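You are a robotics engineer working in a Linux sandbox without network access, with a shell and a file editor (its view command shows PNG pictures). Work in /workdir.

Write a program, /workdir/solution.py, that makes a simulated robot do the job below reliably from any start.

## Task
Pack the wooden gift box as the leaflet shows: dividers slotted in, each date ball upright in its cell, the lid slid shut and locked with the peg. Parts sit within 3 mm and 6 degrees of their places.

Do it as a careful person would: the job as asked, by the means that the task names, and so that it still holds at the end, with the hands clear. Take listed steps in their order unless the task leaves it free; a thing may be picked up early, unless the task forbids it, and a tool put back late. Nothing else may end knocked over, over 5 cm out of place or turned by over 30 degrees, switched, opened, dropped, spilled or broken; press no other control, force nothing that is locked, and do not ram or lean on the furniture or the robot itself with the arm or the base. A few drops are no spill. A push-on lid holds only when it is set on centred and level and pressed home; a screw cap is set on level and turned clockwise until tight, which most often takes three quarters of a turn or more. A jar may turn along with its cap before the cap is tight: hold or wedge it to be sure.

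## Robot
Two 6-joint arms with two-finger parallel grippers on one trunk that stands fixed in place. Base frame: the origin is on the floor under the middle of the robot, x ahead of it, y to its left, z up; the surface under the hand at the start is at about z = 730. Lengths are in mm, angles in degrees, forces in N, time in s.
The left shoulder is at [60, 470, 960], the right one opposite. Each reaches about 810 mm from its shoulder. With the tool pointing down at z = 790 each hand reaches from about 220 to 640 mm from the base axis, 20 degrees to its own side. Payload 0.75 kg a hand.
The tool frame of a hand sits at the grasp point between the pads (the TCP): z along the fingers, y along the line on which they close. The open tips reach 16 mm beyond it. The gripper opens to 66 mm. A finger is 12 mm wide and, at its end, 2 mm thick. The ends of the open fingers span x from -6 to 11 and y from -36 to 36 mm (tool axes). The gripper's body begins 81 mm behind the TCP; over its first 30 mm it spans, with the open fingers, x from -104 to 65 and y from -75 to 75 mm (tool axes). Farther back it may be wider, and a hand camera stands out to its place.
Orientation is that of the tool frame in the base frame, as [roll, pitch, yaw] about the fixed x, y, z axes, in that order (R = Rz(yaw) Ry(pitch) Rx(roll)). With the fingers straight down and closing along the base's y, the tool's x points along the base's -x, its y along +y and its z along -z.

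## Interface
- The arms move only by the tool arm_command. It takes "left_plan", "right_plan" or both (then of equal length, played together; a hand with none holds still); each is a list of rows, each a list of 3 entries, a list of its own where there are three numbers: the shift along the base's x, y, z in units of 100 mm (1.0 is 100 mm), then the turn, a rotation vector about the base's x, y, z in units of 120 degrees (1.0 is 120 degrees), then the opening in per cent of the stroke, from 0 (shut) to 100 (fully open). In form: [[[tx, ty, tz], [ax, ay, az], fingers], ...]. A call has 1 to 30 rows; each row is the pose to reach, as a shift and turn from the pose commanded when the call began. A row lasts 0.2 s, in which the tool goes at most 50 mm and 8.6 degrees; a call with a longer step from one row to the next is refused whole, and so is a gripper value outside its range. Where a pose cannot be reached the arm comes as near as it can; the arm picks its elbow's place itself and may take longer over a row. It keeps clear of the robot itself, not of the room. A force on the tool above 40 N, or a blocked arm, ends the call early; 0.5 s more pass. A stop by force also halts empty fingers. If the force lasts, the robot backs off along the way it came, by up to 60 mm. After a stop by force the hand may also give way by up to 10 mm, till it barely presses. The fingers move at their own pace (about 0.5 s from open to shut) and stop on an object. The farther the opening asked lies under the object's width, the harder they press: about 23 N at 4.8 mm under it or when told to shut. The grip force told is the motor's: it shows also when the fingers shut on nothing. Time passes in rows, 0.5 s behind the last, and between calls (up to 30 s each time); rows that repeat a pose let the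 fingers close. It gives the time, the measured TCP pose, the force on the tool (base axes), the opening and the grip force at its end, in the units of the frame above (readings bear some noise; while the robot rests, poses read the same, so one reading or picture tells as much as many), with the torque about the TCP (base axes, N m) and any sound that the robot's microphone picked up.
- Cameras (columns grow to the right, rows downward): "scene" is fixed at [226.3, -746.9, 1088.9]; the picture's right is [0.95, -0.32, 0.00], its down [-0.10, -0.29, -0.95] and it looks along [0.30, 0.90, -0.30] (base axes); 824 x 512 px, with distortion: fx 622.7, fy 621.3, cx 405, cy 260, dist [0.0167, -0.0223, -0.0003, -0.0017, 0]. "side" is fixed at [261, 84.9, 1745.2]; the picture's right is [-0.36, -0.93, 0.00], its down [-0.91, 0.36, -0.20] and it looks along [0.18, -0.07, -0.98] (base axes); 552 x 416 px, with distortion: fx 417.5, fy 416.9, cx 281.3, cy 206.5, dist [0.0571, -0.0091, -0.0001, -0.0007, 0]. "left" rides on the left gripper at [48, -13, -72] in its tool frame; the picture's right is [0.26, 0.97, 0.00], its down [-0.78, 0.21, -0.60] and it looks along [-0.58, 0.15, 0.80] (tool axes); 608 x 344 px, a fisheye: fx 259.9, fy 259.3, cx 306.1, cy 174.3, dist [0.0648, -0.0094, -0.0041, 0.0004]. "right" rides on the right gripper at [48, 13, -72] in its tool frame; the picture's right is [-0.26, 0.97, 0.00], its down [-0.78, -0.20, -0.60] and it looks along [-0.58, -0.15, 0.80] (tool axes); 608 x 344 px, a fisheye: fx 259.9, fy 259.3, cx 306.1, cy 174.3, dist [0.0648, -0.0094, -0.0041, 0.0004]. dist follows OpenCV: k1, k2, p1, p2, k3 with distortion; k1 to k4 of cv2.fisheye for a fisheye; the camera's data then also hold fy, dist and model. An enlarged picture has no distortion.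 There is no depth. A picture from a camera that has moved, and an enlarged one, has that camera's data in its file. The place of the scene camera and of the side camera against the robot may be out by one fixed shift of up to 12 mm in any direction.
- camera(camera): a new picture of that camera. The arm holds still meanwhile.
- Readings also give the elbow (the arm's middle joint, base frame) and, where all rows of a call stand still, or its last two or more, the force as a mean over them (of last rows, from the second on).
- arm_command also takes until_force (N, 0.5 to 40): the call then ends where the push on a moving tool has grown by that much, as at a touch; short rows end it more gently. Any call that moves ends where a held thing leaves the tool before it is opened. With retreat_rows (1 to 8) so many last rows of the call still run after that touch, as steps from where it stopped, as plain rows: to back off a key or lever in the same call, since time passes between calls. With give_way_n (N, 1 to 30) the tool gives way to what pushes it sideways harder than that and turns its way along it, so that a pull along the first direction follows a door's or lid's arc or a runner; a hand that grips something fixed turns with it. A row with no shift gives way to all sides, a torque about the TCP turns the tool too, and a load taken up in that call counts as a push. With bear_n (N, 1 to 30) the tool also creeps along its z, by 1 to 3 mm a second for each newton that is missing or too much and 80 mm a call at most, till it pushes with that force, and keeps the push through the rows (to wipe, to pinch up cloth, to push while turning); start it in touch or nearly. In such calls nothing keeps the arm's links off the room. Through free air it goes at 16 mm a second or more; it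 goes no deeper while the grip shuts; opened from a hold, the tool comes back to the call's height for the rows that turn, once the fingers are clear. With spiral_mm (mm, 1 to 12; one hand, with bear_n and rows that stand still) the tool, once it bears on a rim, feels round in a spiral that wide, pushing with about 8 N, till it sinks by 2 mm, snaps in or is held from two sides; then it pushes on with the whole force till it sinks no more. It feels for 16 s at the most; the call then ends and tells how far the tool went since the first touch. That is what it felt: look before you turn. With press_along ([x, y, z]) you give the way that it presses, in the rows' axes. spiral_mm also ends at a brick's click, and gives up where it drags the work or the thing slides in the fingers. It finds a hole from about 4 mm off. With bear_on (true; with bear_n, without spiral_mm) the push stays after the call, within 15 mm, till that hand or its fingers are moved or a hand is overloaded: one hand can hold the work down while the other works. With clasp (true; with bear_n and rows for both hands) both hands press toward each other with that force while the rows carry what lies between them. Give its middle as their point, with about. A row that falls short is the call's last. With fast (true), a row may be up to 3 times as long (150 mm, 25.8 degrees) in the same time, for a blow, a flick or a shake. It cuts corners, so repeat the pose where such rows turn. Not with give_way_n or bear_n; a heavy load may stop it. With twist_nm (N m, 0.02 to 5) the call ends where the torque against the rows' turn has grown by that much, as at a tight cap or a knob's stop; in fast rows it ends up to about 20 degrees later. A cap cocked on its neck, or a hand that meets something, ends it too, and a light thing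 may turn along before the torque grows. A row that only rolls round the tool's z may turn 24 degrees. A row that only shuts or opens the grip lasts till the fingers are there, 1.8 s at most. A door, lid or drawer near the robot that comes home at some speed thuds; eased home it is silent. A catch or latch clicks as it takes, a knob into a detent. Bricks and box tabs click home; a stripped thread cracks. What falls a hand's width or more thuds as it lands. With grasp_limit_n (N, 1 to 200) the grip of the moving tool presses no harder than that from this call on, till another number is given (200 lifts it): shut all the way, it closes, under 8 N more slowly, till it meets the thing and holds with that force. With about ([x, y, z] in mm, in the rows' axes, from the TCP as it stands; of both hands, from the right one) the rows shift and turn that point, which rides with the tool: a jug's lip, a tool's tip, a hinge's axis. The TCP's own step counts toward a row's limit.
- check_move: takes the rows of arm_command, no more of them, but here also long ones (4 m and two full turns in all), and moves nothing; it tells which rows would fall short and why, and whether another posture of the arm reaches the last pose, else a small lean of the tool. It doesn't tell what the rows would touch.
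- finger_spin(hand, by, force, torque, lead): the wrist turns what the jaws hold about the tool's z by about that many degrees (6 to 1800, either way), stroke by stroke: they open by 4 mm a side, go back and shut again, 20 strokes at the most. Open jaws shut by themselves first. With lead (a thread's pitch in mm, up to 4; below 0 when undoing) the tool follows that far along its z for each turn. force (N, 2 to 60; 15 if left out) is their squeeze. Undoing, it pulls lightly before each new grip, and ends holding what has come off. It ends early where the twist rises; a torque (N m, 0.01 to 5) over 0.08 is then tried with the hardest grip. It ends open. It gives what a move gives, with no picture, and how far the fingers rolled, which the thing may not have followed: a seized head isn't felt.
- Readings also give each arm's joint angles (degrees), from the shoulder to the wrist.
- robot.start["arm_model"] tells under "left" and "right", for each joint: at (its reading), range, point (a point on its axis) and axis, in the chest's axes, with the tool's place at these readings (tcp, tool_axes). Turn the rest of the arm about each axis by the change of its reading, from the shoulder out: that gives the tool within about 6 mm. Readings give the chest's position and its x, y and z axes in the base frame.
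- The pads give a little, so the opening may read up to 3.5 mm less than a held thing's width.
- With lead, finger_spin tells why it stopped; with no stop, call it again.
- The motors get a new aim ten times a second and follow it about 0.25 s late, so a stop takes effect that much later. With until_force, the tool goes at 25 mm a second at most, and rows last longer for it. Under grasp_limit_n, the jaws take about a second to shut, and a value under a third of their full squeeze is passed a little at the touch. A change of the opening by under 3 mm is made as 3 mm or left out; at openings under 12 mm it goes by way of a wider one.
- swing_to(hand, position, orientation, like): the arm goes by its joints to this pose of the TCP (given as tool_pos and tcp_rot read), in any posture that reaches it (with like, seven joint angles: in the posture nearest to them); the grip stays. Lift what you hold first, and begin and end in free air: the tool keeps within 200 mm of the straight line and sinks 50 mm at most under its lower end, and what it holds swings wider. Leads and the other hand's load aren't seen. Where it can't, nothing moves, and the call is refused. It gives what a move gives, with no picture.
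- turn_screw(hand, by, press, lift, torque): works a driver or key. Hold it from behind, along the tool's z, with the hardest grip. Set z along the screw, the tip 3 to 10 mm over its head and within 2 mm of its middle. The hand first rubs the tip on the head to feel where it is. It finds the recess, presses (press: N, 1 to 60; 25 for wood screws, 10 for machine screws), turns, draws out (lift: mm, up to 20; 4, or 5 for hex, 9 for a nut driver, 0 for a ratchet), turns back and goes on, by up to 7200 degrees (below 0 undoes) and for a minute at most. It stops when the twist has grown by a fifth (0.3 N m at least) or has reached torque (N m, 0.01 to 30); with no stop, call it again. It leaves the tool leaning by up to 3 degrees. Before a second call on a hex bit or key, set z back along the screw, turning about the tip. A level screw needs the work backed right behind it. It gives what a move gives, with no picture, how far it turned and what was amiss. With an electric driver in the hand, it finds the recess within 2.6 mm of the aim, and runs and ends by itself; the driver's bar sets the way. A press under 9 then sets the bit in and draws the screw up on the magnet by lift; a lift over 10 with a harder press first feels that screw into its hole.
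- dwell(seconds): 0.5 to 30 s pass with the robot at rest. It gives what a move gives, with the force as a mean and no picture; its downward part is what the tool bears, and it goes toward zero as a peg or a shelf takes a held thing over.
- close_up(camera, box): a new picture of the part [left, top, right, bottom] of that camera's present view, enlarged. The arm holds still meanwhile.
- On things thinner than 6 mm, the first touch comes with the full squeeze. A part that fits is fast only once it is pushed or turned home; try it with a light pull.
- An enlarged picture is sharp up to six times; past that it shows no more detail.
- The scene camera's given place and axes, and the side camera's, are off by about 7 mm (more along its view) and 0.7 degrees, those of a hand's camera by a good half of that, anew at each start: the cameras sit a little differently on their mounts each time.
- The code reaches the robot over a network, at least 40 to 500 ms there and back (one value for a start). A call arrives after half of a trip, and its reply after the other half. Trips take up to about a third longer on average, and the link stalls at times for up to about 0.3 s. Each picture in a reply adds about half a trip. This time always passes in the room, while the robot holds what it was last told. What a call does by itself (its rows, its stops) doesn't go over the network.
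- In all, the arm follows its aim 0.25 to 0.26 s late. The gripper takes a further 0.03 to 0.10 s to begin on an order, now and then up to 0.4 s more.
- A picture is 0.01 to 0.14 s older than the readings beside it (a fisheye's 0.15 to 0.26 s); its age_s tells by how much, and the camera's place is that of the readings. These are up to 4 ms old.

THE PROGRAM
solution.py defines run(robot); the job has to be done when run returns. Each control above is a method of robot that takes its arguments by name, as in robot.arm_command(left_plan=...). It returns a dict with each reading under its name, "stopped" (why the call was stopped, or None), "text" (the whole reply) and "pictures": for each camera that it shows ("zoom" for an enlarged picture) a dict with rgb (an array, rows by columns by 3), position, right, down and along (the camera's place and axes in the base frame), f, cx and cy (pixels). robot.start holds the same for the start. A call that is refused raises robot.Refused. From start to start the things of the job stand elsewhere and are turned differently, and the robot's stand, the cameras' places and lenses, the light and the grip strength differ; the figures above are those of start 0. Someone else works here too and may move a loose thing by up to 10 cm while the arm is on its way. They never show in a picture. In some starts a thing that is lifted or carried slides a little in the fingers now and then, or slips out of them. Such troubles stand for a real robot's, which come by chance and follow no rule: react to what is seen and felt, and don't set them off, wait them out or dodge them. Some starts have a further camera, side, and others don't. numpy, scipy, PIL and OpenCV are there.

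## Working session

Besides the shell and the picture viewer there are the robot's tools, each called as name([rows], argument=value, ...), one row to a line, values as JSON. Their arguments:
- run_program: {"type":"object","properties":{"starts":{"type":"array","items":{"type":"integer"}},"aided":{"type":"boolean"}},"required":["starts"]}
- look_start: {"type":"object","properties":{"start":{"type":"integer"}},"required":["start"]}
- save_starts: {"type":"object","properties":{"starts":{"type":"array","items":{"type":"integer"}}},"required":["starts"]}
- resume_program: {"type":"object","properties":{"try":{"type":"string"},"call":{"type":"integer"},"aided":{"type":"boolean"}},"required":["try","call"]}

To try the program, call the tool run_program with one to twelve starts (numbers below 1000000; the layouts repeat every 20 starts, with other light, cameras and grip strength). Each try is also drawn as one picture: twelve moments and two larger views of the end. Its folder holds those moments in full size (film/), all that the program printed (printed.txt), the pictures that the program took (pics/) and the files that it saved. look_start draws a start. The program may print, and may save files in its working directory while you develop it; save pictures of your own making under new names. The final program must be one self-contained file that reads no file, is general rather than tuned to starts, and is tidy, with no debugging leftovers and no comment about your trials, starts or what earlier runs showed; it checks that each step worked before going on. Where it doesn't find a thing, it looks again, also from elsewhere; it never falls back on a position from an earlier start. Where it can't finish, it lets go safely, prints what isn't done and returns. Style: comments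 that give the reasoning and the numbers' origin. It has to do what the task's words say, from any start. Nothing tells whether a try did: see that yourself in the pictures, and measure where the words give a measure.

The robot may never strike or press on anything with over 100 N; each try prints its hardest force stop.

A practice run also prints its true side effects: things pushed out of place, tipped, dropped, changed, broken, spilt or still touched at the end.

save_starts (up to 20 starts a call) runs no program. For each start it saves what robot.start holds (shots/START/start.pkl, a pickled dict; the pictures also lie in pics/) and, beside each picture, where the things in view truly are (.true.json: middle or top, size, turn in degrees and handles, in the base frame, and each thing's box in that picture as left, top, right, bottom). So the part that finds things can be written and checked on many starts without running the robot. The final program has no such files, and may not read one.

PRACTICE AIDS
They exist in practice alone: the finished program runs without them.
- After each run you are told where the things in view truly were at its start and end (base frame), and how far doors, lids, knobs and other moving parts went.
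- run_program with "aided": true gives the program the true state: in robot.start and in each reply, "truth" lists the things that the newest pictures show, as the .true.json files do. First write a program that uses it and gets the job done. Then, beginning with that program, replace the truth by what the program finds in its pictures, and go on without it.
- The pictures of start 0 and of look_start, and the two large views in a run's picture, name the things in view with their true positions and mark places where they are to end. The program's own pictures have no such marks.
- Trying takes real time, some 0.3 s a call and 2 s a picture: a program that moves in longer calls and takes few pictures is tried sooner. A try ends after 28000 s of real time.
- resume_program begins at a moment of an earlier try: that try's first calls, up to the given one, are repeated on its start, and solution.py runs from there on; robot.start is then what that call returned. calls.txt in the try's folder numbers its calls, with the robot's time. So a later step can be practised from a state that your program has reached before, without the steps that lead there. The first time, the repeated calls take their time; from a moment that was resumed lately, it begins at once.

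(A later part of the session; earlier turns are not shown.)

```bash
cd /workdir && wc -l src/*.py && cat src/a_base.py src/b_view.py src/c_shapes.py
```

```text
   78 src/a_base.py
  319 src/b_view.py
  160 src/c_shapes.py
  248 src/d_arm.py
  143 src/e_find.py
  861 src/f_job.py
   13 src/z_run.py
 1822 total
import itertools
from functools import partial

import cv2
import numpy as np
from scipy.ndimage import gaussian_filter1d
from scipy.optimize import least_squares
from scipy.spatial.transform import Rotation

inv = np.linalg.inv
norm = np.linalg.norm


class Trouble(Exception):
    """A step can't go on as planned."""


# ---------------------------------------------------------------- poses (4 x 4, mm and degrees)

def shift(x=0.0, y=0.0, z=0.0):
    pose = np.eye(4)
    pose[:3, 3] = x, y, z
    return pose


def turn(x=0.0, y=0.0, z=0.0):
    """The pose that turns by the rotation vector (x, y, z)."""
    pose = np.eye(4)
    pose[:3, :3] = cv2.Rodrigues(np.radians([x, y, z]))[0]
    return pose


def step_pose(six):
    return shift(*six[:3]) @ turn(*six[3:])


def rotvec(pose):
    return Rotation.from_matrix(pose[:3, :3]).as_rotvec(degrees=True)


def gap(goal, now):
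    """Shift and turn, in the axes of the frame that both are given in, that take now to goal."""
    return np.r_[goal[:3, 3] - now[:3, 3], rotvec(goal[:3, :3] @ now[:3, :3].T)]


def moved(pose, six):
    """The inverse of gap: pose shifted, and turned about its own origin, in its parent's axes."""
    new = turn(*six[3:]) @ pose
    new[:3, 3] = pose[:3, 3] + six[:3]
    return new


def line(start, goal, pace, turning):
    """Poses along the straight way to goal, at most pace mm and turning degrees apart."""
    six = gap(goal, start)
    count = int(np.ceil(max(1, norm(six[:3]) / pace, norm(six[3:]) / turning)))
    return [moved(start, six * k / count) for k in range(1, count + 1)]


def put(pose, points):
    return np.asarray(points, float) @ pose[:3, :3].T + pose[:3, 3]


def heading(pose):
    return np.degrees(np.arctan2(pose[1, 0], pose[0, 0]))


def lean(pose):
    return np.degrees(np.arccos(np.clip(pose[2, 2], -1, 1)))


def upright(pose, z=None):
    """The level pose with the same place and heading, at height z if that is given."""
    return shift(pose[0, 3], pose[1, 3], pose[2, 3] if z is None else z) @ turn(z=heading(pose))


def unit(vectors):
    return vectors / np.maximum(norm(vectors, axis=-1, keepdims=True), 1e-9)


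# ---------------------------------------------------------------- pictures

class View:
    """A picture with its lens. pose is the camera's place as the robot reads it."""

    def __init__(self, picture):
        self.rgb = picture["rgb"]
        self.height, self.width = self.rgb.shape[:2]
        self.focal = np.array([picture["f"], picture.get("fy", picture["f"])])
        self.fisheye = picture.get("model") == "fisheye"
        # A fisheye's centre counts from the corner of the first pixel, not from its middle.
        self.centre = np.array([picture["cx"], picture["cy"]]) - 0.5 * self.fisheye
        self.dist = np.asarray(picture.get("dist", np.zeros(5)), float)
        self.pose = shift(*picture["position"])
        axes = np.array([picture["right"], picture["down"], picture["along"]]).T
        self.pose[:3, :3] = Rotation.from_matrix(axes).as_matrix()
        smooth = cv2.GaussianBlur(self.rgb.astype(np.float32), (0, 0), 0.6)
        self.colour = smooth + 8  # the 8 keeps the noise of dark pixels out of the ratios
        # All wood is reddish; the robot and the fisheye's corners are broad, dark and grey.
        smooth = cv2.GaussianBlur(smooth, (0, 0), 1.2)
        grey = (smooth[..., 0] < 1.25 * smooth[..., 2] + 4) & (smooth.max(2) < 90)
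        grey = cv2.morphologyEx(grey.astype(np.uint8), cv2.MORPH_OPEN, np.ones((7, 7), np.uint8))
        self.blind = cv2.dilate(grey, np.ones((7, 7), np.uint8))
        self.hands = []  # (shape, pose) of the fingers that may stand in the way

    def pixels(self, points):
        """Where points, given in the camera's frame, fall in the picture."""
        k = self.dist
        if self.fisheye:
            radius = np.maximum(np.hypot(points[..., 0], points[..., 1]), 1e-9)
            angle = np.arctan2(radius, points[..., 2])
            a2 = np.minimum(angle, 1.5) ** 2
            bent = angle * (1 + a2 * (k[0] + a2 * (k[1] + a2 * (k[2] + a2 * k[3]))))
            return points[..., :2] * (bent / radius)[..., None] * self.focal + self.centre
        x, y = np.moveaxis(points[..., :2] / np.maximum(points[..., 2:], 1e-3), -1, 0)
        r2 = np.minimum(x * x + y * y, 2.0)
        gain = 1 + r2 * (k[0] + r2 * k[1])
        flat = np.stack([x * gain + 2 * k[2] * x * y + k[3] * (r2 + 2 * x * x),
                         y * gain + 2 * k[3] * x * y + k[2] * (r2 + 2 * y * y)], -1)
        return flat * self.focal + self.centre

    def rays(self, pixels):
        """Unit rays in the camera's frame through the pixels."""
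        pixels = np.asarray(pixels, float)
        flat = (pixels - self.centre) / self.focal
        for _ in range(8):
            if self.fisheye:
                angle = norm(flat, axis=-1, keepdims=True)
                rays = np.concatenate([flat * np.sinc(angle / np.pi), np.cos(angle)], -1)
            else:
                rays = unit(np.concatenate([flat, np.ones_like(flat[..., :1])], -1))
            flat = flat + (pixels - self.pixels(rays)) / self.focal
        return rays

    def sample(self, image, pixels):
        """Bilinear look-up at an (n, m, 2) array of pixels."""
        return cv2.remap(image, pixels.astype(np.float32), None, cv2.INTER_LINEAR,
                         borderMode=cv2.BORDER_REPLICATE)

    def usable(self, pixels):
        """Which pixels lie in the picture and not on the robot."""
        col, row = np.moveaxis(np.rint(np.clip(pixels, -9, 1e4)).astype(int), -1, 0)
        inside = (col > 1) & (row > 1) & (col < self.width - 2) & (row < self.height - 2)
        return inside & (self.blind[row * inside, col * inside] == 0)

    def map(self, z, middle, half, step=1.0):
        """The picture laid on the level plane at z: colours, usable cells, and the cells' places."""
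        ticks = np.arange(-half, half + 0.1, step)
        places = np.stack(np.meshgrid(middle[0] + ticks, middle[1] + ticks, [z], indexing="ij"), -1)[:, :, 0]
        pixels = self.pixels(put(inv(self.pose), places))
        return self.sample(self.colour, pixels), self.usable(pixels), places

    def on_plane(self, pixels, z):
        """Where the rays through the pixels meet the level plane at z."""
        rays = self.rays(pixels) @ self.pose[:3, :3].T
        return self.pose[:3, 3] + rays * (z - self.pose[2, 3]) / np.minimum(rays[..., 2:], -1e-3)

    def fit(self, shape, prior, doubt, others=(), enough=0.75):
        """The pose of a shape near prior; doubt: the prior's standard errors in its own axes."""
        back = inv(self.pose)
        others = [(other, back @ place) for other, place in list(others) + self.hands]
        fit = fit_shape(self, shape, back @ prior, doubt, others, enough)
        fit.pose = self.pose @ fit.pose
        return fit

    def locate(self, shape, guess, doubt, others=(), wider=3.0):
        """The pose of a thing that should be near guess. A poor fit is tried again more widely."""
        fit = self.fit(shape, guess, doubt, others)
        if fit.share < shape.least + 0.22:
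            wide = self.fit(shape, guess, np.multiply(wider, doubt), others)
            if wide.share > fit.share + 0.1 and wide.count > fit.count:
                fit = wide
        if not shape.shown_by(fit):
            raise Trouble(f"the {shape.name} isn't seen where it should be")
        return fit.pose


# Rough colours of the materials; only their ratios count. ANY stands for a look that isn't known.
# PALE is birch that faces up inside the box, where it gets more light than the sides do.
WALNUT, BIRCH, PALE, FELT, TABLE, GOLD, BRASS, COCONUT, PISTACHIO, COCOA, ANY = range(11)
COLOURS = np.log(np.array([(92, 48, 32), (150, 114, 74), (225, 175, 118), (160, 122, 45), (165, 112, 72),
                           (190, 145, 55), (125, 82, 20), (185, 167, 150), (100, 108, 48),
                           (60, 34, 24), (1, 1, 1)]) + 8.0)
# Shading moves all three channels alike by about 0.2; grain and tint move each by about 0.06.
SCATTER = inv(0.2 ** 2 * np.ones((3, 3)) + 0.06 ** 2 * np.eye(3))


class Shape:
    """A thing as blocks (x range, y range, z range, material) in its own frame, before a ground.

    It counts as seen where the share least of its expected edge points is found, and fewest of them.
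    """

    def __init__(self, name, blocks, ground=TABLE, spacing=3.0, least=0.5, fewest=30):
        self.name, self.least, self.fewest = name, least, fewest
        spans = np.sort(np.array([block[:3] for block in blocks], float), axis=2)
        self.low, self.high = spans[..., 0], spans[..., 1]
        self.material = np.array([block[3] for block in blocks] + [ground])
        points, along = [], []
        for span, material in zip(spans, self.material):
            for axis in range(3 if material != ANY else 0):
                count = int(np.ceil(np.ptp(span[axis]) / spacing))
                ticks = span[axis, 0] + np.ptp(span[axis]) * (np.arange(count) + 0.5) / count
                ranges = [ticks if other == axis else span[other] for other in range(3)]
                points += list(itertools.product(*ranges))
                along += [np.eye(3)[axis]] * (4 * count)
        self.points, self.along = np.array(points), np.array(along)

    def shown_by(self, fit):
        return fit.share >= self.least and fit.count >= self.fewest

    def cast(self, eye, rays):
        """The material that each ray from eye meets first, and how far off (own frame)."""
        rays = np.where(np.abs(rays) < 1e-9, 1e-9, rays).astype(np.float32)
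        enter, leave = 0.0, np.inf
        for axis in range(3):
            a = (self.low[:, axis] - eye[axis]).astype(np.float32) / rays[:, axis, None]
            b = (self.high[:, axis] - eye[axis]).astype(np.float32) / rays[:, axis, None]
            enter, leave = np.maximum(enter, np.minimum(a, b)), np.minimum(leave, np.maximum(a, b))
        reach = np.c_[np.where(enter < leave, enter, np.inf), np.full(len(rays), 1e5)]
        return self.material[reach.argmin(1)], reach.min(1)

    def edges(self, view, pose, others=()):
        """Points of the edges that part two materials in the view.

        Gives the points, their pixels, the normals there and the colour step along each normal.
        others holds (shape, pose) of things around; all poses are in the camera's frame.
        """
        keep = view.usable(view.pixels(put(pose, self.points)))
        points, along = self.points[keep], self.along[keep]
        eye = inv(pose)[:3, 3]
        rays, distance = unit(points - eye), norm(points - eye, axis=1)
        across = unit(np.cross(rays, along))
        # Rays just beside an edge, and 1.5 pixels off, tell what is seen on its two sides.
        beside = np.vstack([unit(rays + across * k / view.focal[0]) for k in (0.3, -0.3, 1.5, -1.5)])
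        material, reach = self.cast(eye, beside)
        for shape, place in others:
            link = inv(place) @ pose
            theirs, their_reach = shape.cast(inv(place)[:3, 3], beside @ link[:3, :3].T)
            material = np.where(their_reach < reach, theirs, material)
            reach = np.minimum(reach, their_reach)
        plus, minus, far_plus, far_minus = material.reshape(4, -1)
        keep = (plus != minus) & (plus == far_plus) & (minus == far_minus)
        keep &= (plus != ANY) & (minus != ANY) & (reach.reshape(4, -1)[:2].min(0) > distance - 2)
        keep &= np.abs((rays * along).sum(1)) < 0.97
        points, along, across = points[keep], along[keep], across[keep]
        pixels = view.pixels(put(pose, points))
        normals = unit(view.pixels(put(pose, points + 0.1 * along)) - pixels)[:, ::-1] * (1, -1)
        aside = view.pixels(put(pose, points + 0.1 * across)) - pixels
        normals *= np.sign((normals * aside).sum(1))[:, None]
        return points, pixels, normals, COLOURS[plus[keep]] - COLOURS[minus[keep]]


class Round(Shape):
    """A turned thing of one material: convex parts, each given as (height, radius) circles."""

    def __init__(self, name, parts, material, ground=BIRCH, least=0.5):
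        blocks = [((-r, r), (-r, r), (part[0][0], part[-1][0]), ANY)
                  for part in parts for r in [max(radius for _, radius in part)]]
        super().__init__(name, blocks, ground, least=least, fewest=9)
        self.own, self.ground = material, ground
        angles = np.radians(np.arange(0, 360, 4))
        self.parts = [np.array([(r * np.cos(a), r * np.sin(a), z) for z, r in part for a in angles])
                      for part in parts]

    def edges(self, view, pose, others=()):
        """As for blocks, but the edges are the outline, which changes with the view."""
        rims, outlines = [], []
        for part in self.parts:
            flat = put(pose, part)
            flat = flat[:, :2] / np.maximum(flat[:, 2:], 1)
            corners = part[cv2.convexHull(flat.astype(np.float32), returnPoints=False)[:, 0]]
            corners = np.vstack([corners, corners[:1]])
            outline = view.pixels(put(pose, corners))
            run = np.r_[0, np.cumsum(norm(np.diff(outline, axis=0), axis=1))]
            ticks = np.linspace(0, run[-1], 70, endpoint=False)
            rims.append(np.array([np.interp(ticks, run, c) for c in corners.T]).T)
            outlines.append(outline.astype(np.float32))
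        points = np.vstack(rims)
        pixels = view.pixels(put(pose, points)).reshape(len(rims), -1, 2)
        normals = unit(np.roll(pixels, -1, 1) - np.roll(pixels, 1, 1))[..., ::-1] * (1, -1)
        pixels, normals = pixels.reshape(-1, 2), normals.reshape(-1, 2)
        beyond = pixels + 1.5 * normals
        keep = view.usable(pixels)
        for outline in outlines:
            keep &= np.array([cv2.pointPolygonTest(outline, tuple(p), False) < 0 for p in beyond.tolist()])
        behind, reach = np.full(len(points), self.ground), np.full(len(points), 1e5)
        for shape, place in others:
            theirs, their_reach = shape.cast(inv(place)[:3, 3], view.rays(beyond) @ place[:3, :3])
            behind, reach = np.where(their_reach < reach, theirs, behind), np.minimum(reach, their_reach)
        keep &= (behind != ANY) & (reach > norm(put(pose, points), axis=1) - 2)
        return points[keep], pixels[keep], normals[keep], COLOURS[behind[keep]] - COLOURS[self.own]


def edge_profiles(view, pixels, normals, steps, reach):
    """How well the colour step at each half pixel along each normal matches the expected one."""
    ticks = np.arange(-2 * reach - 2, 2 * reach + 3) / 2
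    lines = pixels[:, None] + normals[:, None] * ticks[:, None]
    tangents = (normals[:, ::-1] * (1, -1))[:, None]
    colour = sum(view.sample(view.colour, lines + k * tangents) for k in (-1.2, 0, 1.2)) / 3
    # Ratios are the same under any exposure or tint. A logarithm would draw a blurred edge toward
    # its dark side, so the short profiles that place an edge are divided by their mean instead.
    colour = colour / colour.mean(1, keepdims=True) if reach < 5 else np.log(colour)
    weights = steps @ SCATTER
    level = np.einsum("nmc,nc->nm", colour, weights / (weights * steps).sum(1, keepdims=True))
    return (level[:, 4:] - level[:, :-4]) * view.usable(lines[:, 2:-2])


def pixel_slopes(view, pose, points, pixels, normals):
    """Pixels that each edge point moves along its normal for a mm or degree of the pose."""
    return np.array([((view.pixels(put(pose @ step_pose(0.01 * e), points)) - pixels)
                      * normals).sum(1) / 0.01 for e in np.eye(6)]).T


class Fit:
    """A fitted pose; share: the part of the expected edges found; spread: its standard errors."""

    def __init__(self, pose, share=0.0, count=0, spread=np.full(6, np.inf)):
        self.pose, self.share, self.count, self.spread = pose, share, count, spread


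def better(*fits):
    """The fit that finds the most edges while missing the fewest."""
    return max(fits, key=lambda fit: fit.count * fit.share)


def search_pose(view, shape, pose, doubt, others, rng):
    """Cross-entropy search for the pose that lays the most edges on matching colour steps."""
    points, pixels, normals, steps = shape.edges(view, pose, others)
    if len(points) < 12:
        return pose
    pick = rng.permutation(len(points))[:400]
    points, pixels, normals, steps = points[pick], pixels[pick], normals[pick], steps[pick]
    slopes = pixel_slopes(view, pose, points, pixels, normals)
    reach = int(np.clip(3 * np.median(norm(slopes * doubt, axis=1)), 5, 70))
    match = np.tanh(2.5 * np.maximum(edge_profiles(view, pixels, normals, steps, reach) - 0.08, 0))
    match[:, [0, -1]] = 0
    mean, root = np.zeros(6), np.diag(doubt)
    for _ in range(14):
        blur = np.clip(0.35 * np.median(norm(slopes @ root, axis=1)), 0.5, 8)
        soft = gaussian_filter1d(match, 2 * blur, axis=1, mode="constant") * np.sqrt(blur)
        tries = mean + rng.standard_normal((700, 6)) @ root.T
        index = np.clip(np.rint(2 * (tries @ slopes.T + reach)).astype(int), 0, 4 * reach)
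        score = soft[np.arange(len(points)), index].mean(1) - 0.002 * ((tries / doubt) ** 2).sum(1)
        best = tries[np.argsort(-score)[:45]]
        spread = 0.75 * np.cov(best.T) + 0.25 * root @ root.T
        mean, root = best.mean(0), np.linalg.cholesky(spread + 1e-12 * np.eye(6))
    return pose @ step_pose(mean)


def edge_offsets(view, pixels, normals, steps, reach):
    """Sub-pixel offset of the matching step near each edge point, and whether there is one."""
    match = edge_profiles(view, pixels, normals, steps, reach)
    ticks = np.arange(-2 * reach, 2 * reach + 1) / 2
    peak = (match * np.exp(-(ticks / reach) ** 2))[:, 1:-1].argmax(1) + 1
    rows = np.arange(len(match))
    for _ in range(2):
        peak = np.clip(peak + np.sign(match[rows, peak + 1] - match[rows, peak]).clip(0)
                       - np.sign(match[rows, peak - 1] - match[rows, peak]).clip(0),
                       1, len(ticks) - 2).astype(int)
    left, top, right = (match[rows, peak + k] for k in (-1, 0, 1))
    fine = 0.25 * (left - right) / np.minimum(left - 2 * top + right, -1e-6)
    return ticks[peak] + np.clip(fine, -0.5, 0.5), (top > 0.14) & (top >= np.maximum(left, right))


def polish_pose(view, shape, pose, prior, doubt, others):
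    """Robust least squares on the sub-pixel edges, held loosely to the prior pose."""
    for reach in (4, 3, 2):
        points, pixels, normals, steps = shape.edges(view, pose, others)
        if len(points) < 12:
            return Fit(pose)
        offsets, found = edge_offsets(view, pixels, normals, steps, reach)
        slopes = pixel_slopes(view, pose, points, pixels, normals)
        link = inv(pose) @ prior
        back, six = np.r_[link[:3, 3], rotvec(link)], np.zeros(6)
        for _ in range(6):
            # Neighbouring edge points err alike, so each counts as if it were good to 1 pixel.
            weights = found / (1 + ((offsets - slopes @ six) / (0.25 * reach)) ** 2)
            normal = slopes.T @ (slopes * weights[:, None]) + np.diag(doubt ** -2.0)
            six = np.linalg.solve(normal, slopes.T @ (weights * offsets) + back / doubt ** 2)
        pose = pose @ step_pose(six)
    good = found & (np.abs(offsets - slopes @ six) < 1.0)
    return Fit(pose, good.mean(), int(good.sum()), np.sqrt(np.diag(inv(normal))))


def fit_shape(view, shape, prior, doubt, others=(), enough=0.7):
    """Search, then polish, with new random tries until enough of the edges are found."""
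    doubt = np.array(doubt, float)
    best = Fit(prior)
    for seed in range(4):
        rng = np.random.default_rng(seed)
        pose = search_pose(view, shape, prior, doubt, others, rng)
        pose = search_pose(view, shape, pose, 0.35 * doubt, others, rng)
        best = better(best, polish_pose(view, shape, pose, prior, doubt, others))
        if best.share >= enough:
            break
    return best


# ---------------------------------------------------------------- the things

# The box's frame lies on the table under the middle of the inside: x toward the far wall, y toward
# the low wall that the lid comes in over. Sizes are measured in hand camera pictures.
INSIDE_X, INSIDE_Y = 82.0, 91.0
FLOOR_Z, LINER_Z, SILL_Z, RIM_Z = 6.0, 30.0, 46.0, 55.0
SLOT_X, SLOT_Y = 26.5, 29.5


def box_blocks():
    """The empty box as it looks: its rounded edges show about 0.7 mm lower than the faces lie."""
    x, y, liner, slot = 81.7, 90.8, 3.6, 1.9
    blocks = [((-91, 91), (-99.9, 105.1), (0, 5), WALNUT),
              ((liner - x, x - liner), (liner - y, y - liner), (5, 5.9), FELT),
              ((-91, 91), (-99.9, -y), (0, 54.2), WALNUT),
              ((-91, 91), (y, 105.1), (0, 45.3), WALNUT)]
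    for s in (-1, 1):
        blocks += [((s * x, s * 91), (-99.9, 89.5), (0, 54.2), WALNUT),
                   ((s * 86, s * 91), (89.5, 105.1), (0, 49.2), WALNUT)]
        for span in ((-x, -SLOT_X - slot), (slot - SLOT_X, SLOT_X - slot), (SLOT_X + slot, x)):
            blocks.append((span, (s * (y - liner), s * y), (5.9, 29.3), BIRCH))
        for span in ((-y, -SLOT_Y - slot), (slot - SLOT_Y, SLOT_Y - slot), (SLOT_Y + slot, y)):
            blocks.append(((s * (x - liner), s * x), span, (5.9, 29.3), BIRCH))
    return blocks


def pale_tops(blocks):
    """Pale skins for the tops of liners and dividers: the clearest lines in a packed box."""
    return [(xs, ys, (min(max(zs), 29.6), min(max(zs), 29.6) + 0.05), PALE) for xs, ys, zs, material in blocks
            if material == BIRCH and max(zs) > LINER_Z - 1]


class FingerOutline:
    """The three straight edges of each finger's outline as its own camera sees them (tool frame).

    The numbers come from fitting these edges in pictures at several openings.
    """

    def __init__(self, opening):
        lines = [((9.1, 1.3, 16), (15.2, 15.3, -15), 24), ((9.1, 0.1, 16), (-0.8, 0.1, 16), 10),
                 ((-0.8, 0.1, 16), (-7.8, 2.0, -4), 24)]
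        points, along, inside = [], [], []
        for side, (start, end, count) in itertools.product((-1, 1), lines):
            start, end, middle = (np.array([start, end, (4, 3, 0)]) + (0, opening / 2, 0)) * (1, side, 1)
            points += list(start + np.outer(np.linspace(0.1, 0.92, count), end - start))
            along += [unit(end - start)] * count
            inside += [middle] * count
        self.points, self.along, self.inside = np.array(points), np.array(along), np.array(inside)

    def edges(self, view, pose, others=()):
        pixels = view.pixels(put(pose, self.points))
        ahead = view.pixels(put(pose, self.points + 0.1 * self.along))
        normals = unit(ahead - pixels)[:, ::-1] * (1, -1)
        outward = pixels - view.pixels(put(pose, self.inside))
        normals *= np.sign((normals * outward).sum(1))[:, None]
        step = COLOURS[TABLE] - np.log([53.0, 53.0, 54.0])  # wood against the fingers' grey
        return self.points, pixels, normals, np.tile(step, (len(pixels), 1))


def finger_points(opening):
    """Points on the outer edges of both fingers, from the tips 45 mm back (tool frame)."""
    return np.array([(x, side * (opening / 2 + 1.6 + 0.45 * back), 16 - back)
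                     for back in np.arange(0, 46, 1.5) for side in (-1, 1)
                     for x in (-0.8 - 0.42 * back, 9.1 + 0.22 * back)])


def hand_shape(opening):
    """The fingers as stacks of blocks, 1 mm larger than their outline: what they may hide."""
    sections = [(10.3 + 0.2 * back, 2.3 + 0.45 * back, (14 - back, 18 - back)) for back in range(1, 32, 4)]
    sections += [(15.5, 24, (-30, -15)), (22, 24, (-81, -30))]
    return Shape("hand", [((max(0.35 * zs[0] - 7.6, -25), front),
                           (side * (opening / 2 - 0.7), side * (opening / 2 + thick)), zs, ANY)
                          for side in (-1, 1) for front, thick, zs in sections])


# A divider's frame lies in the middle of its lower edge, x along it.
DIVIDER_HEIGHT = 24.0


def divider_blocks(long):
    """A 3 mm board with two 4 mm notches: from the top in a long one, from below in a short one."""
    half, notch, solid = (90.5, SLOT_Y, (0, 12)) if long else (81.5, SLOT_X, (12, 24))
    spans = (-half, -notch - 2), (2 - notch, notch - 2), (notch + 2, half)
    return ([(span, (-1.5, 1.5), (0, 24), BIRCH) for span in spans]
            + [((x - 2, x + 2), (-1.5, 1.5), solid, BIRCH) for x in (-notch, notch)])


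def divider_shape(long):
    return Shape("long divider" if long else "short divider", divider_blocks(long), WALNUT, spacing=1.5)


# A ball's frame lies under the middle of its paper cup, a peg's at its tip.
BALL_MIDDLE, BALL_RADIUS, CUP_RIM = 17.0, 15.9, 14.5
PEG_NECK, PEG_TOP = 26.0, 40.0


NAMES = {COCONUT: "coconut ball", PISTACHIO: "pistachio ball", COCOA: "cocoa ball"}


class Ball(Round):
    """A date ball in its paper cup."""

    def __init__(self, flavour):
        dome = [(BALL_MIDDLE + BALL_RADIUS * np.sin(a), BALL_RADIUS * np.cos(a))
                for a in np.radians(np.arange(-30, 90, 6))]
        super().__init__(NAMES[flavour], [[(0, 11.5), (CUP_RIM, 17.2)], dome], flavour, least=0.33)

    def cast(self, eye, rays):
        """It hides what a sphere of 18.5 mm round its middle would."""
        middle = np.array([0, 0, 15.5]) - eye
        nearest = rays @ middle
        inside = 18.5 ** 2 - middle @ middle + nearest ** 2
        hit = (inside > 0) & (nearest > 0)
        return np.where(hit, ANY, self.ground), np.where(hit, nearest - np.sqrt(np.abs(inside)), 1e5)


def peg_shape(sunk):
    """The brass peg, standing that deep in a hole."""
    head = [(PEG_NECK, 4), (PEG_NECK + 2, 7), (PEG_TOP - 2, 7), (PEG_TOP, 5)]
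    return Round("peg", [head, [(sunk, 2.4), (PEG_NECK, 2.4)]][:1 + (sunk < PEG_NECK)], BRASS)


# The lid's frame is the box's, when the lid is shut.
PANE_TOP, BAR_TOP, BAR_Y, NOSE_Y = 49.0, 60.0, 98.0, -94.0
HOLE = shift(-53.3, BAR_Y, BAR_TOP)


BAR = (-81, 81), (91, 105), (SILL_Z, BAR_TOP)


def gold_line(width):
    """The line round the lid's window in twelve blocks; width(middle, across) gives each its width."""
    blocks = []
    for side, part in itertools.product((-1, 1), (-1, 0, 1)):
        for middle, across, length in (((76 * side, 50 * part, PANE_TOP), np.array([1, 0, 0]), 50),
                                       ((47 * part, 80.5 * side, PANE_TOP), np.array([0, 1, 0]), 47)):
            size = width(middle, across) * across + length * across[[1, 0, 2]] + (0, 0, 0.05)
            blocks.append((*zip(middle - size / 2, middle + size / 2), GOLD))
    return blocks


class Lid(Shape):
    """The lid is clear and shows by its gold line. Its handle, a walnut bar, only hides things."""

    def __init__(self):
        super().__init__("lid", [(*BAR, ANY)], WALNUT, least=0.45, fewest=18)

    def edges(self, view, pose, others=()):
        def width(middle, across):
            """The line is 2.4 mm wide; the picture's blur, of about 4 pixels, adds in quadrature."""
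            here, aside, ahead = view.pixels(put(pose, [middle, middle + across, middle + across[[1, 0, 2]]]))
            pixels_per_mm = abs(np.linalg.det([unit(ahead - here), aside - here]))
            return np.hypot(2.4, 4 / max(pixels_per_mm, 0.5))

        return Shape(self.name, [(*BAR, ANY)] + gold_line(width), WALNUT).edges(view, pose, others)


LID = Lid()
```

```bash
cd /workdir && cat src/d_arm.py src/e_find.py
```

```text
# ---------------------------------------------------------------- the arms

DOWN = turn(y=180)  # the tool with its fingers straight down, closing along y
STROKE = 66.0
JOINTS = [0, 1, 3, 4, 5, 6]  # the third of the seven readings belongs to no joint


def aim(x, y, z, yaw=0.0, tilt=0.0, roll=0.0):
    """A tool pose: the camera looks along yaw, and tilt swings the fingertips that way."""
    return shift(x, y, z) @ turn(z=yaw) @ turn(y=-tilt) @ turn(x=roll) @ DOWN


class Chain:
    """An arm's kinematics, from the model that the robot gives."""

    def __init__(self, start, side):
        model = start["arm_model"][side]
        chest = shift(*start["chest position"])
        self.rest = np.array(model["at"])[JOINTS]
        self.range = np.array(model["range"])[JOINTS]
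        self.points = put(chest, model["point"])[JOINTS]
        self.axes = unit(np.array(model["axis"])[JOINTS])
        self.tool = chest @ shift(*model["tcp"])
        self.tool[:3, :3] = Rotation.from_matrix(np.array(model["tool_axes"]).T).as_matrix()

    def forward(self, angles):
        """The tool's pose and its Jacobian (mm and degrees for each degree of a joint)."""
        pose, axes, points = np.eye(4), [], []
        for axis, point, angle in zip(self.axes, self.points, angles - self.rest):
            axes.append(pose[:3, :3] @ axis)
            points.append(put(pose, point))
            pose = pose @ shift(*point) @ turn(*(axis * angle)) @ shift(*-point)
        pose = pose @ self.tool
        return pose, np.c_[np.radians(np.cross(axes, pose[:3, 3] - np.array(points))), axes].T

    def inverse(self, goal, angles):
        """Joint angles for the pose, from a guess; None where the arm is too short."""
        angles = np.array(angles, float)
        for _ in range(40):
            pose, jacobian = self.forward(angles)
            error = gap(goal, pose)
            if np.abs(error).max() < 1e-3:
                return angles
            change = np.linalg.solve(jacobian.T @ jacobian + 1e-4 * np.eye(6), jacobian.T @ error)
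            angles += change * min(1, 12 / np.abs(change).max())
        return None


class Arm:
    """One arm, steered joint by joint.

    Two faults of the joints are made up for. Their readings are off by some degrees: offset, found
    from pictures of the box. And each stops short of its command by a lag that depends on the way
    it came: bias and play, learnt from every free move.
    """

    def __init__(self, robot, side):
        self.robot, self.side = robot, side
        self.sign = 1 if side == "left" else -1
        self.chain = Chain(robot.start, side)
        self.offset = np.zeros(6)
        self.play = np.array([0.11, 0.8, 0.35, 0.2, 0.15, 0.15])  # half the dead band, degrees
        self.bias = np.array([0, -1.1, -0.45, 0, 0, 0])  # its middle: shoulder and elbow sag
        self.asked = STROKE  # the opening that goes with every row
        self.load = self.held = self.source = None  # what it holds, its pose in the hand, whence
        self.slipped = False
        self.read(robot.start)
        self.command = self.pose
        self.whole = View(robot.start["pictures"][side])
        self.eye = inv(self.pose) @ self.whole.pose

    @property
    def pose(self):
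        return self.chain.forward(self.angles + self.offset)[0]

    def read(self, reply):
        self.reply = reply
        told = shift(*reply[self.side + "_tool_pos"])
        told[:3, :3] = Rotation.from_euler("xyz", reply[self.side + "_tcp_rot"], degrees=True).as_matrix()
        # The pose is told more finely than the joint angles are.
        coarse = np.array(reply[self.side + "_joint angles"])[JOINTS]
        fine = self.chain.inverse(told, coarse)
        self.angles = coarse if fine is None else fine
        self.opening = reply[self.side + "_opening"]

    def solve(self, goal, guess=None):
        """Joint readings that put the tool at goal; None if that leaves no room for the lag."""
        guess = self.angles if guess is None else guess
        angles = self.chain.inverse(goal, guess + self.offset)
        if angles is None:
            return None
        angles = angles - self.offset
        low, high = self.chain.range.T
        # A nearly straight elbow (under 15 degrees) answers small moves with large swings.
        return angles if (angles > low + 3).all() and (angles < high - 2).all() and angles[2] > 15 else None

    def reaches(self, goal):
        """Whether the arm gets there with 12 mm to spare, both farther out and nearer in."""
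        spare = 12 * unit(goal[:3, 3] - self.chain.points[1])
        # The wrist, 200 mm behind the tool, never gets 600 mm from the shoulder: a quick first test.
        if norm(put(goal, (0, 0, -200)) - self.chain.points[1]) > 600:
            return False
        # A nearly straight wrist (under 15 degrees) has to spin the forearm for small moves.
        postures = (self.solve(shift(*by) @ goal) for by in (spare, -spare))
        return all(angles is not None and angles[4] > 15 for angles in postures)

    def swing(self, goal):
        """Go to a pose given outright; after that the commanded pose is known exactly."""
        reply = self.robot.swing_to(
            hand=self.side, position=goal[:3, 3].tolist(), like=self.reply[self.side + "_joint angles"],
            orientation=Rotation.from_matrix(goal[:3, :3]).as_euler("xyz", degrees=True).tolist())
        self.command = goal
        self.read(reply)

    def send(self, poses, **options):
        """Command the poses, one a row; steps near a row's limit (50 mm, 8.6 degrees) are split."""
        poses = [part for step in zip([self.command] + poses, poses) for part in line(*step, 45, 8)]
        for first in range(0, len(poses), 30):
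            batch = poses[first:first + 30]
            gaps = [gap(pose, self.command) for pose in batch]
            rows = [[(g[:3] / 100).tolist(), (g[3:] / 120).tolist(), 100 * self.asked / STROKE]
                    for g in gaps]
            self.read(self.robot.arm_command(**{self.side + "_plan": rows}, **options))
            self.command = batch[-1]
            why = self.reply["stopped"]
            # The thinnest load, a divider, reads 1.7 mm or more.
            if self.load and (self.opening < 0.8 or "left the tool" in (why or "")):
                why, self.load, self.slipped = f"the {self.load.name} has slipped out", None, True
            if why:
                # Good enough to get clear by; the next swing makes the command known again.
                self.command = self.chain.forward(self.angles + self.bias)[0]
                raise Trouble(f"the {self.side} arm was stopped: {why}")

    def follow(self, path, free=True):
        """Run through rows of joint angles, each joint's command led by its lag."""
        rows, lead, last = [], np.zeros(6), self.angles
        for angles in path:
            # Moves under a quarter of an encoder step (0.09 degrees) aren't worth setting off.
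            moving = np.abs(angles - last) > 0.02
            lead = np.where(moving, np.sign(angles - last), lead)
            last = np.where(moving, angles, last)
            rows.append(angles + self.bias + lead * self.play)
        # Once the arm has caught up, the command goes back to mid-band, where it doesn't creep.
        before, pulled = self.angles, rows[-1]
        rows += [pulled, pulled, path[-1] + self.bias]
        self.send([self.chain.forward(row)[0] for row in rows])
        if free:
            # A joint that ran shows its lag; one that stuck only shows that its lag is larger.
            miss = pulled - self.angles - self.bias - lead * self.play
            ran = lead * (self.angles - before) > 0.1
            miss = np.clip(miss * (ran | (miss * lead > 0)) * np.abs(lead), -0.6, 0.6)
            self.bias += 0.45 * miss
            self.play = np.clip(self.play + 0.15 * miss * lead, 0.08, 1.5)

    def move(self, *goals, pace=30.0, free=True):
        """Go along straight lines through the goals, pace mm or 5 degrees a row at most."""
        path = [self.angles]
        for start, goal in zip((self.pose,) + goals, goals):
            for pose in line(start, goal, pace, 5):
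                path.append(self.solve(pose, path[-1]))
                if path[-1] is None:
                    raise Trouble(f"the {self.side} arm doesn't reach {goal[:3, 3].round()}")
        self.follow(path[1:], free)

    def settle(self, goal, within=0.5, height=1.0, tries=5):
        """Trim the pose till it is that near to goal, sideways and in height.

        Shoulder and elbow move in jerks of about 1 mm. While the height is right they stay put
        and the wrist trims the place, at the cost of a few tenths of a degree of lean.
        """
        for _ in range(tries):
            pose, jacobian = self.chain.forward(self.angles + self.offset)
            error = gap(goal, pose)
            if norm(error[:2]) < within and abs(error[2]) < height and abs(error[5]) < 0.5 * within:
                return
            weights = np.array([1, 1, 0.3, 0.5, 0.5, 2])
            joints = [0, 3, 4, 5]
            trim = np.zeros(6)
            trim[joints] = np.linalg.lstsq(jacobian[:, joints] * weights[:, None], error * weights, None)[0]
            left = error - jacobian @ trim
            if abs(left[2]) < height and norm(left[3:]) < 0.8 and norm(trim) < 3:
                self.follow([self.angles + trim])
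            else:
                self.move(goal)

    def grip(self, opening, **options):
        self.asked = opening
        self.send([self.command] * 3, **options)

    def release(self, opening):
        self.load = None
        self.grip(opening)

    def carry(self, *goals, **options):
        """Move so that the load, not the tool, goes through the goals."""
        self.move(*(goal @ inv(self.held) for goal in goals), **options)

    def rise(self, by):
        self.move(shift(z=by) @ self.pose, pace=15)

    def look(self, at=None, size=344):
        """A picture from the hand camera, or size pixels square of it round a point, enlarged."""
        camera = self.pose @ self.eye
        if at is None:
            view = View(self.robot.camera(camera=self.side)["pictures"][self.side])
        else:
            corner = np.clip(self.whole.pixels(put(inv(camera), at)) - size / 2, 0,
                             (self.whole.width - size, self.whole.height - size)).astype(int)
            part = corner.tolist() + (corner + size).tolist()
            view = View(self.robot.close_up(camera=self.side, box=part)["pictures"]["zoom"])
        view.pose = camera
        view.hands = [(hand_shape(self.opening), self.pose)]
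        return view

    def calibrate_eye(self):
        """Find the camera's true place on the hand from the outline of the open fingers."""
        view = self.look(put(self.pose, (0, 0, 12)), 240)  # the part that holds both tips
        view.blind[:] = 0
        fit = view.fit(FingerOutline(self.opening), self.pose, [3, 3, 4, 0.3, 0.3, 0.3])
        if fit.share > 0.65:
            self.eye = inv(fit.pose) @ view.pose
        return fit.share > 0.65


def calibrate_joints(arms, sightings, place):
    """Set the joint offsets under which all sightings show one thing standing level on the table.

    A sighting holds the arm, its joint readings, and the fitted pose in the tool's frame with its
    standard errors. place is a guess of the thing's pose; the better one is returned.
    """
    def misfit(values):
        thing = place @ shift(*values[:2]) @ turn(z=values[2])
        offsets = values[3:].reshape(-1, 6)
        # The offsets are known to turn the tool by some degrees yet shift it only by some mm.
        rows = [(offsets / [1.5, 1, 1, 4, 4, 4]).ravel()]
        for arm, angles, seen, spread in sightings:
            tool = arm.chain.forward(angles + offsets[arms.index(arm)])[0]
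            rows.append(gap(tool @ seen, thing) / (spread + [0.7, 0.7, 0.7, 0.2, 0.2, 0.2]))
            rows.append(gap(tool, arm.chain.forward(angles)[0])[:3] / 30)
        return np.concatenate(rows)

    first = np.concatenate([np.zeros(3)] + [arm.offset for arm in arms])
    values = least_squares(misfit, first, loss="soft_l1", ftol=1e-3).x
    for arm, offset in zip(arms, values[3:].reshape(-1, 6)):
        arm.offset = offset
    return place @ shift(*values[:2]) @ turn(z=values[2])


# ---------------------------------------------------------------- finding things

TABLE_Z = 730.0
TRAY_Z = 740.0  # top of the tray and of the board


def find_box(view, shape, shut=False):
    """Look for the box anywhere in a view: by its felt, the one broad yellow patch, or by its lid."""
    if shut:
        return view.fit(shape, find_lid(view, (470, 30), [TABLE_Z + PANE_TOP]).pose, [2, 2, 2, 0.5, 0.5, 1])
    colour, usable, places = view.map(TABLE_Z + 15, (470, 30), 260, 2.0)
    red, green, blue = np.moveaxis(np.log(colour), -1, 0)
    yellow = 2 * green - red - blue
    # Felt lies about 0.6 above any of the woods in this measure, whatever the camera's tint.
    felt = usable & (yellow > np.median(yellow[usable]) + 0.3)
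    felt = cv2.morphologyEx(felt.astype(np.uint8), cv2.MORPH_OPEN, np.ones((3, 3), np.uint8))
    felt = cv2.morphologyEx(felt, cv2.MORPH_CLOSE, np.ones((13, 13), np.uint8))
    # The felt is about 150 by 170 mm; what a finger hides counts neither for nor against a place.
    score = cv2.blur(np.where(felt, 1.0, -1.0 * usable), (85, 75), borderType=cv2.BORDER_CONSTANT)
    x, y, _ = places[score >= score.max() - 0.02].mean(0)
    best = Fit(np.eye(4))
    for aside, angle in itertools.product((0, -20, 20), (0, -12, 12, -24, 24)):
        guess = shift(x, y + aside, TABLE_Z) @ turn(z=angle)
        best = better(best, view.fit(shape, guess, [12, 12, 10, 3.5, 3.5, 5]))
        if best.share > 0.78 and best.count > 250:
            break
    return best


def read_top_edge(view, pose):
    """From a pale line along pose's x: where its middle is, whether it is long, and whether gold."""
    ticks = np.arange(-140.0, 141)
    lines = np.stack(np.meshgrid(ticks, [0, -12, 12], [DIVIDER_HEIGHT - 0.5]), -1)[:, :, 0]
    pixels = view.pixels(put(inv(view.pose) @ pose, lines))
    top, one, other = np.log(view.sample(view.colour, pixels))
    # Birch is about 1 above walnut in the logarithm of green.
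    pale = (np.clip(top - np.minimum(one, other), 0, 0.7)[:, 1] - 0.35) * view.usable(pixels[0])
    off = np.abs(ticks[95:-95, None] - ticks)
    scores = np.array([(off < 81.5) @ pale, ((off < 90.5) & (abs(off - SLOT_Y) > 2)) @ pale])
    long, index = np.unravel_index(scores.argmax(), scores.shape)
    # The lid's gold line is as long and as wide, but 0.7 of its contrast is yellow; of birch's, 0.3.
    red, green, blue = np.median((top - (one + other) / 2)[off[index] < 75], axis=0)
    return ticks[95 + index], bool(long), 2 * green - red - blue > 0.5 * green


def fit_divider(view, guess):
    """(fit, whether it is a long one) of a divider that stands along guess's x, or None."""
    guess = view.fit(divider_shape(False), guess, [0.1, 3, 1, 1, 0.3, 1.5]).pose
    along, long, gold = read_top_edge(view, guess)
    fit = view.fit(divider_shape(long), guess @ shift(along), [2, 1, 2, 1, 0.5, 0.5], enough=0.85)
    return (fit, long) if fit.share > 0.65 and fit.count > 80 and not gold else None


def find_dividers(view, middle):
    """What fit_divider gives for the dividers that stand near middle."""
    colour, usable, places = view.map(TRAY_Z + DIVIDER_HEIGHT - 3, middle, 170)
    green = cv2.GaussianBlur(np.log(colour[..., 1]), (0, 0), 1.0)
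    size = len(green)
    scores = []
    for angle in range(-30, 31, 2):
        # Turned so that a divider runs along a row, it is a pale ridge about 160 mm long.
        spin = cv2.getRotationMatrix2D((size // 2, size // 2), -angle, 1)
        turned = cv2.warpAffine(green, spin, (size, size))
        valid = cv2.warpAffine(usable.astype(np.float32), spin, (size, size))
        ridge = turned - np.maximum(np.roll(turned, 10, 0), np.roll(turned, -10, 0))
        score = cv2.blur(np.clip(ridge, -0.1, 0.4) * valid, (171, 1))
        scores.append(cv2.warpAffine(score, spin, (size, size), flags=cv2.WARP_INVERSE_MAP))
    scores = np.array(scores)
    found = []
    while len(found) < 4 and scores.max() > 0.12:
        index, row, col = np.unravel_index(scores.argmax(), scores.shape)
        guess = shift(*places[row, col, :2], TRAY_Z) @ turn(z=90 + 2 * index - 30)
        found += filter(None, [fit_divider(view, guess)])
        local = np.abs(put(inv(guess), places))
        scores[:, (local[..., 0] < 170) & (local[..., 1] < 14)] = 0
    return found


def find_round(view, shape, height, radius, middle, half, others, least=0.6):
    """Fits of the round things of one kind that stand near middle, the best first.

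    On the level plane through them they show as spots that differ from all their sides alike.
    """
    colour, usable, places = view.map(TRAY_Z + height, middle, half, 1.5)
    colour = cv2.GaussianBlur(np.log(colour), (0, 0), radius / 6)
    step = COLOURS[shape.own] - COLOURS[BIRCH]
    misfits = []
    for angle in np.radians(np.arange(0, 360, 30)):
        by = np.rint(1.1 * radius * np.array([np.cos(angle), np.sin(angle)])).astype(int)
        error = colour - np.roll(colour, by, (0, 1)) - step
        misfits.append(np.minimum((error @ SCATTER * error).sum(2) / (step @ SCATTER @ step), 1))
    misfit = cv2.GaussianBlur(np.where(usable, np.mean(misfits, 0), 1), (0, 0), radius / 5)
    fits = []
    for _ in range(5):
        row, col = np.unravel_index(misfit.argmin(), misfit.shape)
        if misfit[row, col] > 0.6:
            break
        guess = shift(*places[row, col, :2], TRAY_Z)
        fit = view.fit(shape, guess, [4, 4, 1, 0.1, 0.1, 0.1], others, enough=0.6)
        if fit.share > least and fit.count > 20:
            fits.append(fit)
        misfit[norm(places - places[row, col], axis=2) < 2 * radius] = 1
    return fits


def fit_ball(view, shape, guess, others):
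    """A ball near guess that stands, or lies on the side of its cup, 71 degrees over.

    Only the outline tells which: it fits the right pose to about 0.8, and a wrong one to 0.6.
    """
    stands = view.fit(shape, guess, [8, 8, 5, 0.1, 0.1, 0.1], others)
    middle = shift(*put(stands.pose, (0, 0, BALL_MIDDLE)))
    poses = (middle @ turn(z=way) @ turn(y=71) @ shift(z=-BALL_MIDDLE) for way in range(0, 360, 15))
    lies = better(*(view.fit(shape, pose, [3, 3, 3, 0.1, 0.1, 0.1], others, enough=0) for pose in poses))
    return lies if lies.share > stands.share + 0.03 else stands


def find_lid(view, middle, heights):
    """Look for the lid near middle, from its gold line: a thin, bright, yellow rectangle."""
    best = Fit(np.eye(4))
    for height in heights:
        colour, usable, places = view.map(height, middle, 240, 1.5)
        red, green, blue = np.moveaxis(np.log(colour), -1, 0)
        line = cv2.morphologyEx(2 * green - blue, cv2.MORPH_TOPHAT, np.ones((7, 7), np.uint8))
        line = cv2.GaussianBlur(np.clip(line * usable, 0, 1), (0, 0), 1.5)
        tries = []
        for angle in range(-42, 43, 3):
            corners = put(turn(z=angle), [(-76, -81, 0), (76, -81, 0), (76, 81, 0), (-76, 81, 0)])
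            frame = cv2.polylines(np.zeros((161, 161), np.float32),
                                  [np.rint(80 + corners[:, 1::-1] / 1.5).astype(np.int32)], True, 1)
            score = cv2.filter2D(line, -1, frame, borderType=cv2.BORDER_CONSTANT)
            x, y, _ = places[np.unravel_index(score.argmax(), score.shape)]
            tries.append((score.max(), x, y, angle))
        _, x, y, angle = max(tries)
        guess = shift(x, y, height) @ turn(z=angle)
        for tip in (0, -5, -10):
            fit = view.fit(LID, guess @ turn(x=tip) @ shift(z=-PANE_TOP), [5, 5, 4, 2, 2, 2])
            best = better(best, fit)
            if best.share > 0.8 and best.count > 400:
                return best
    return best
```

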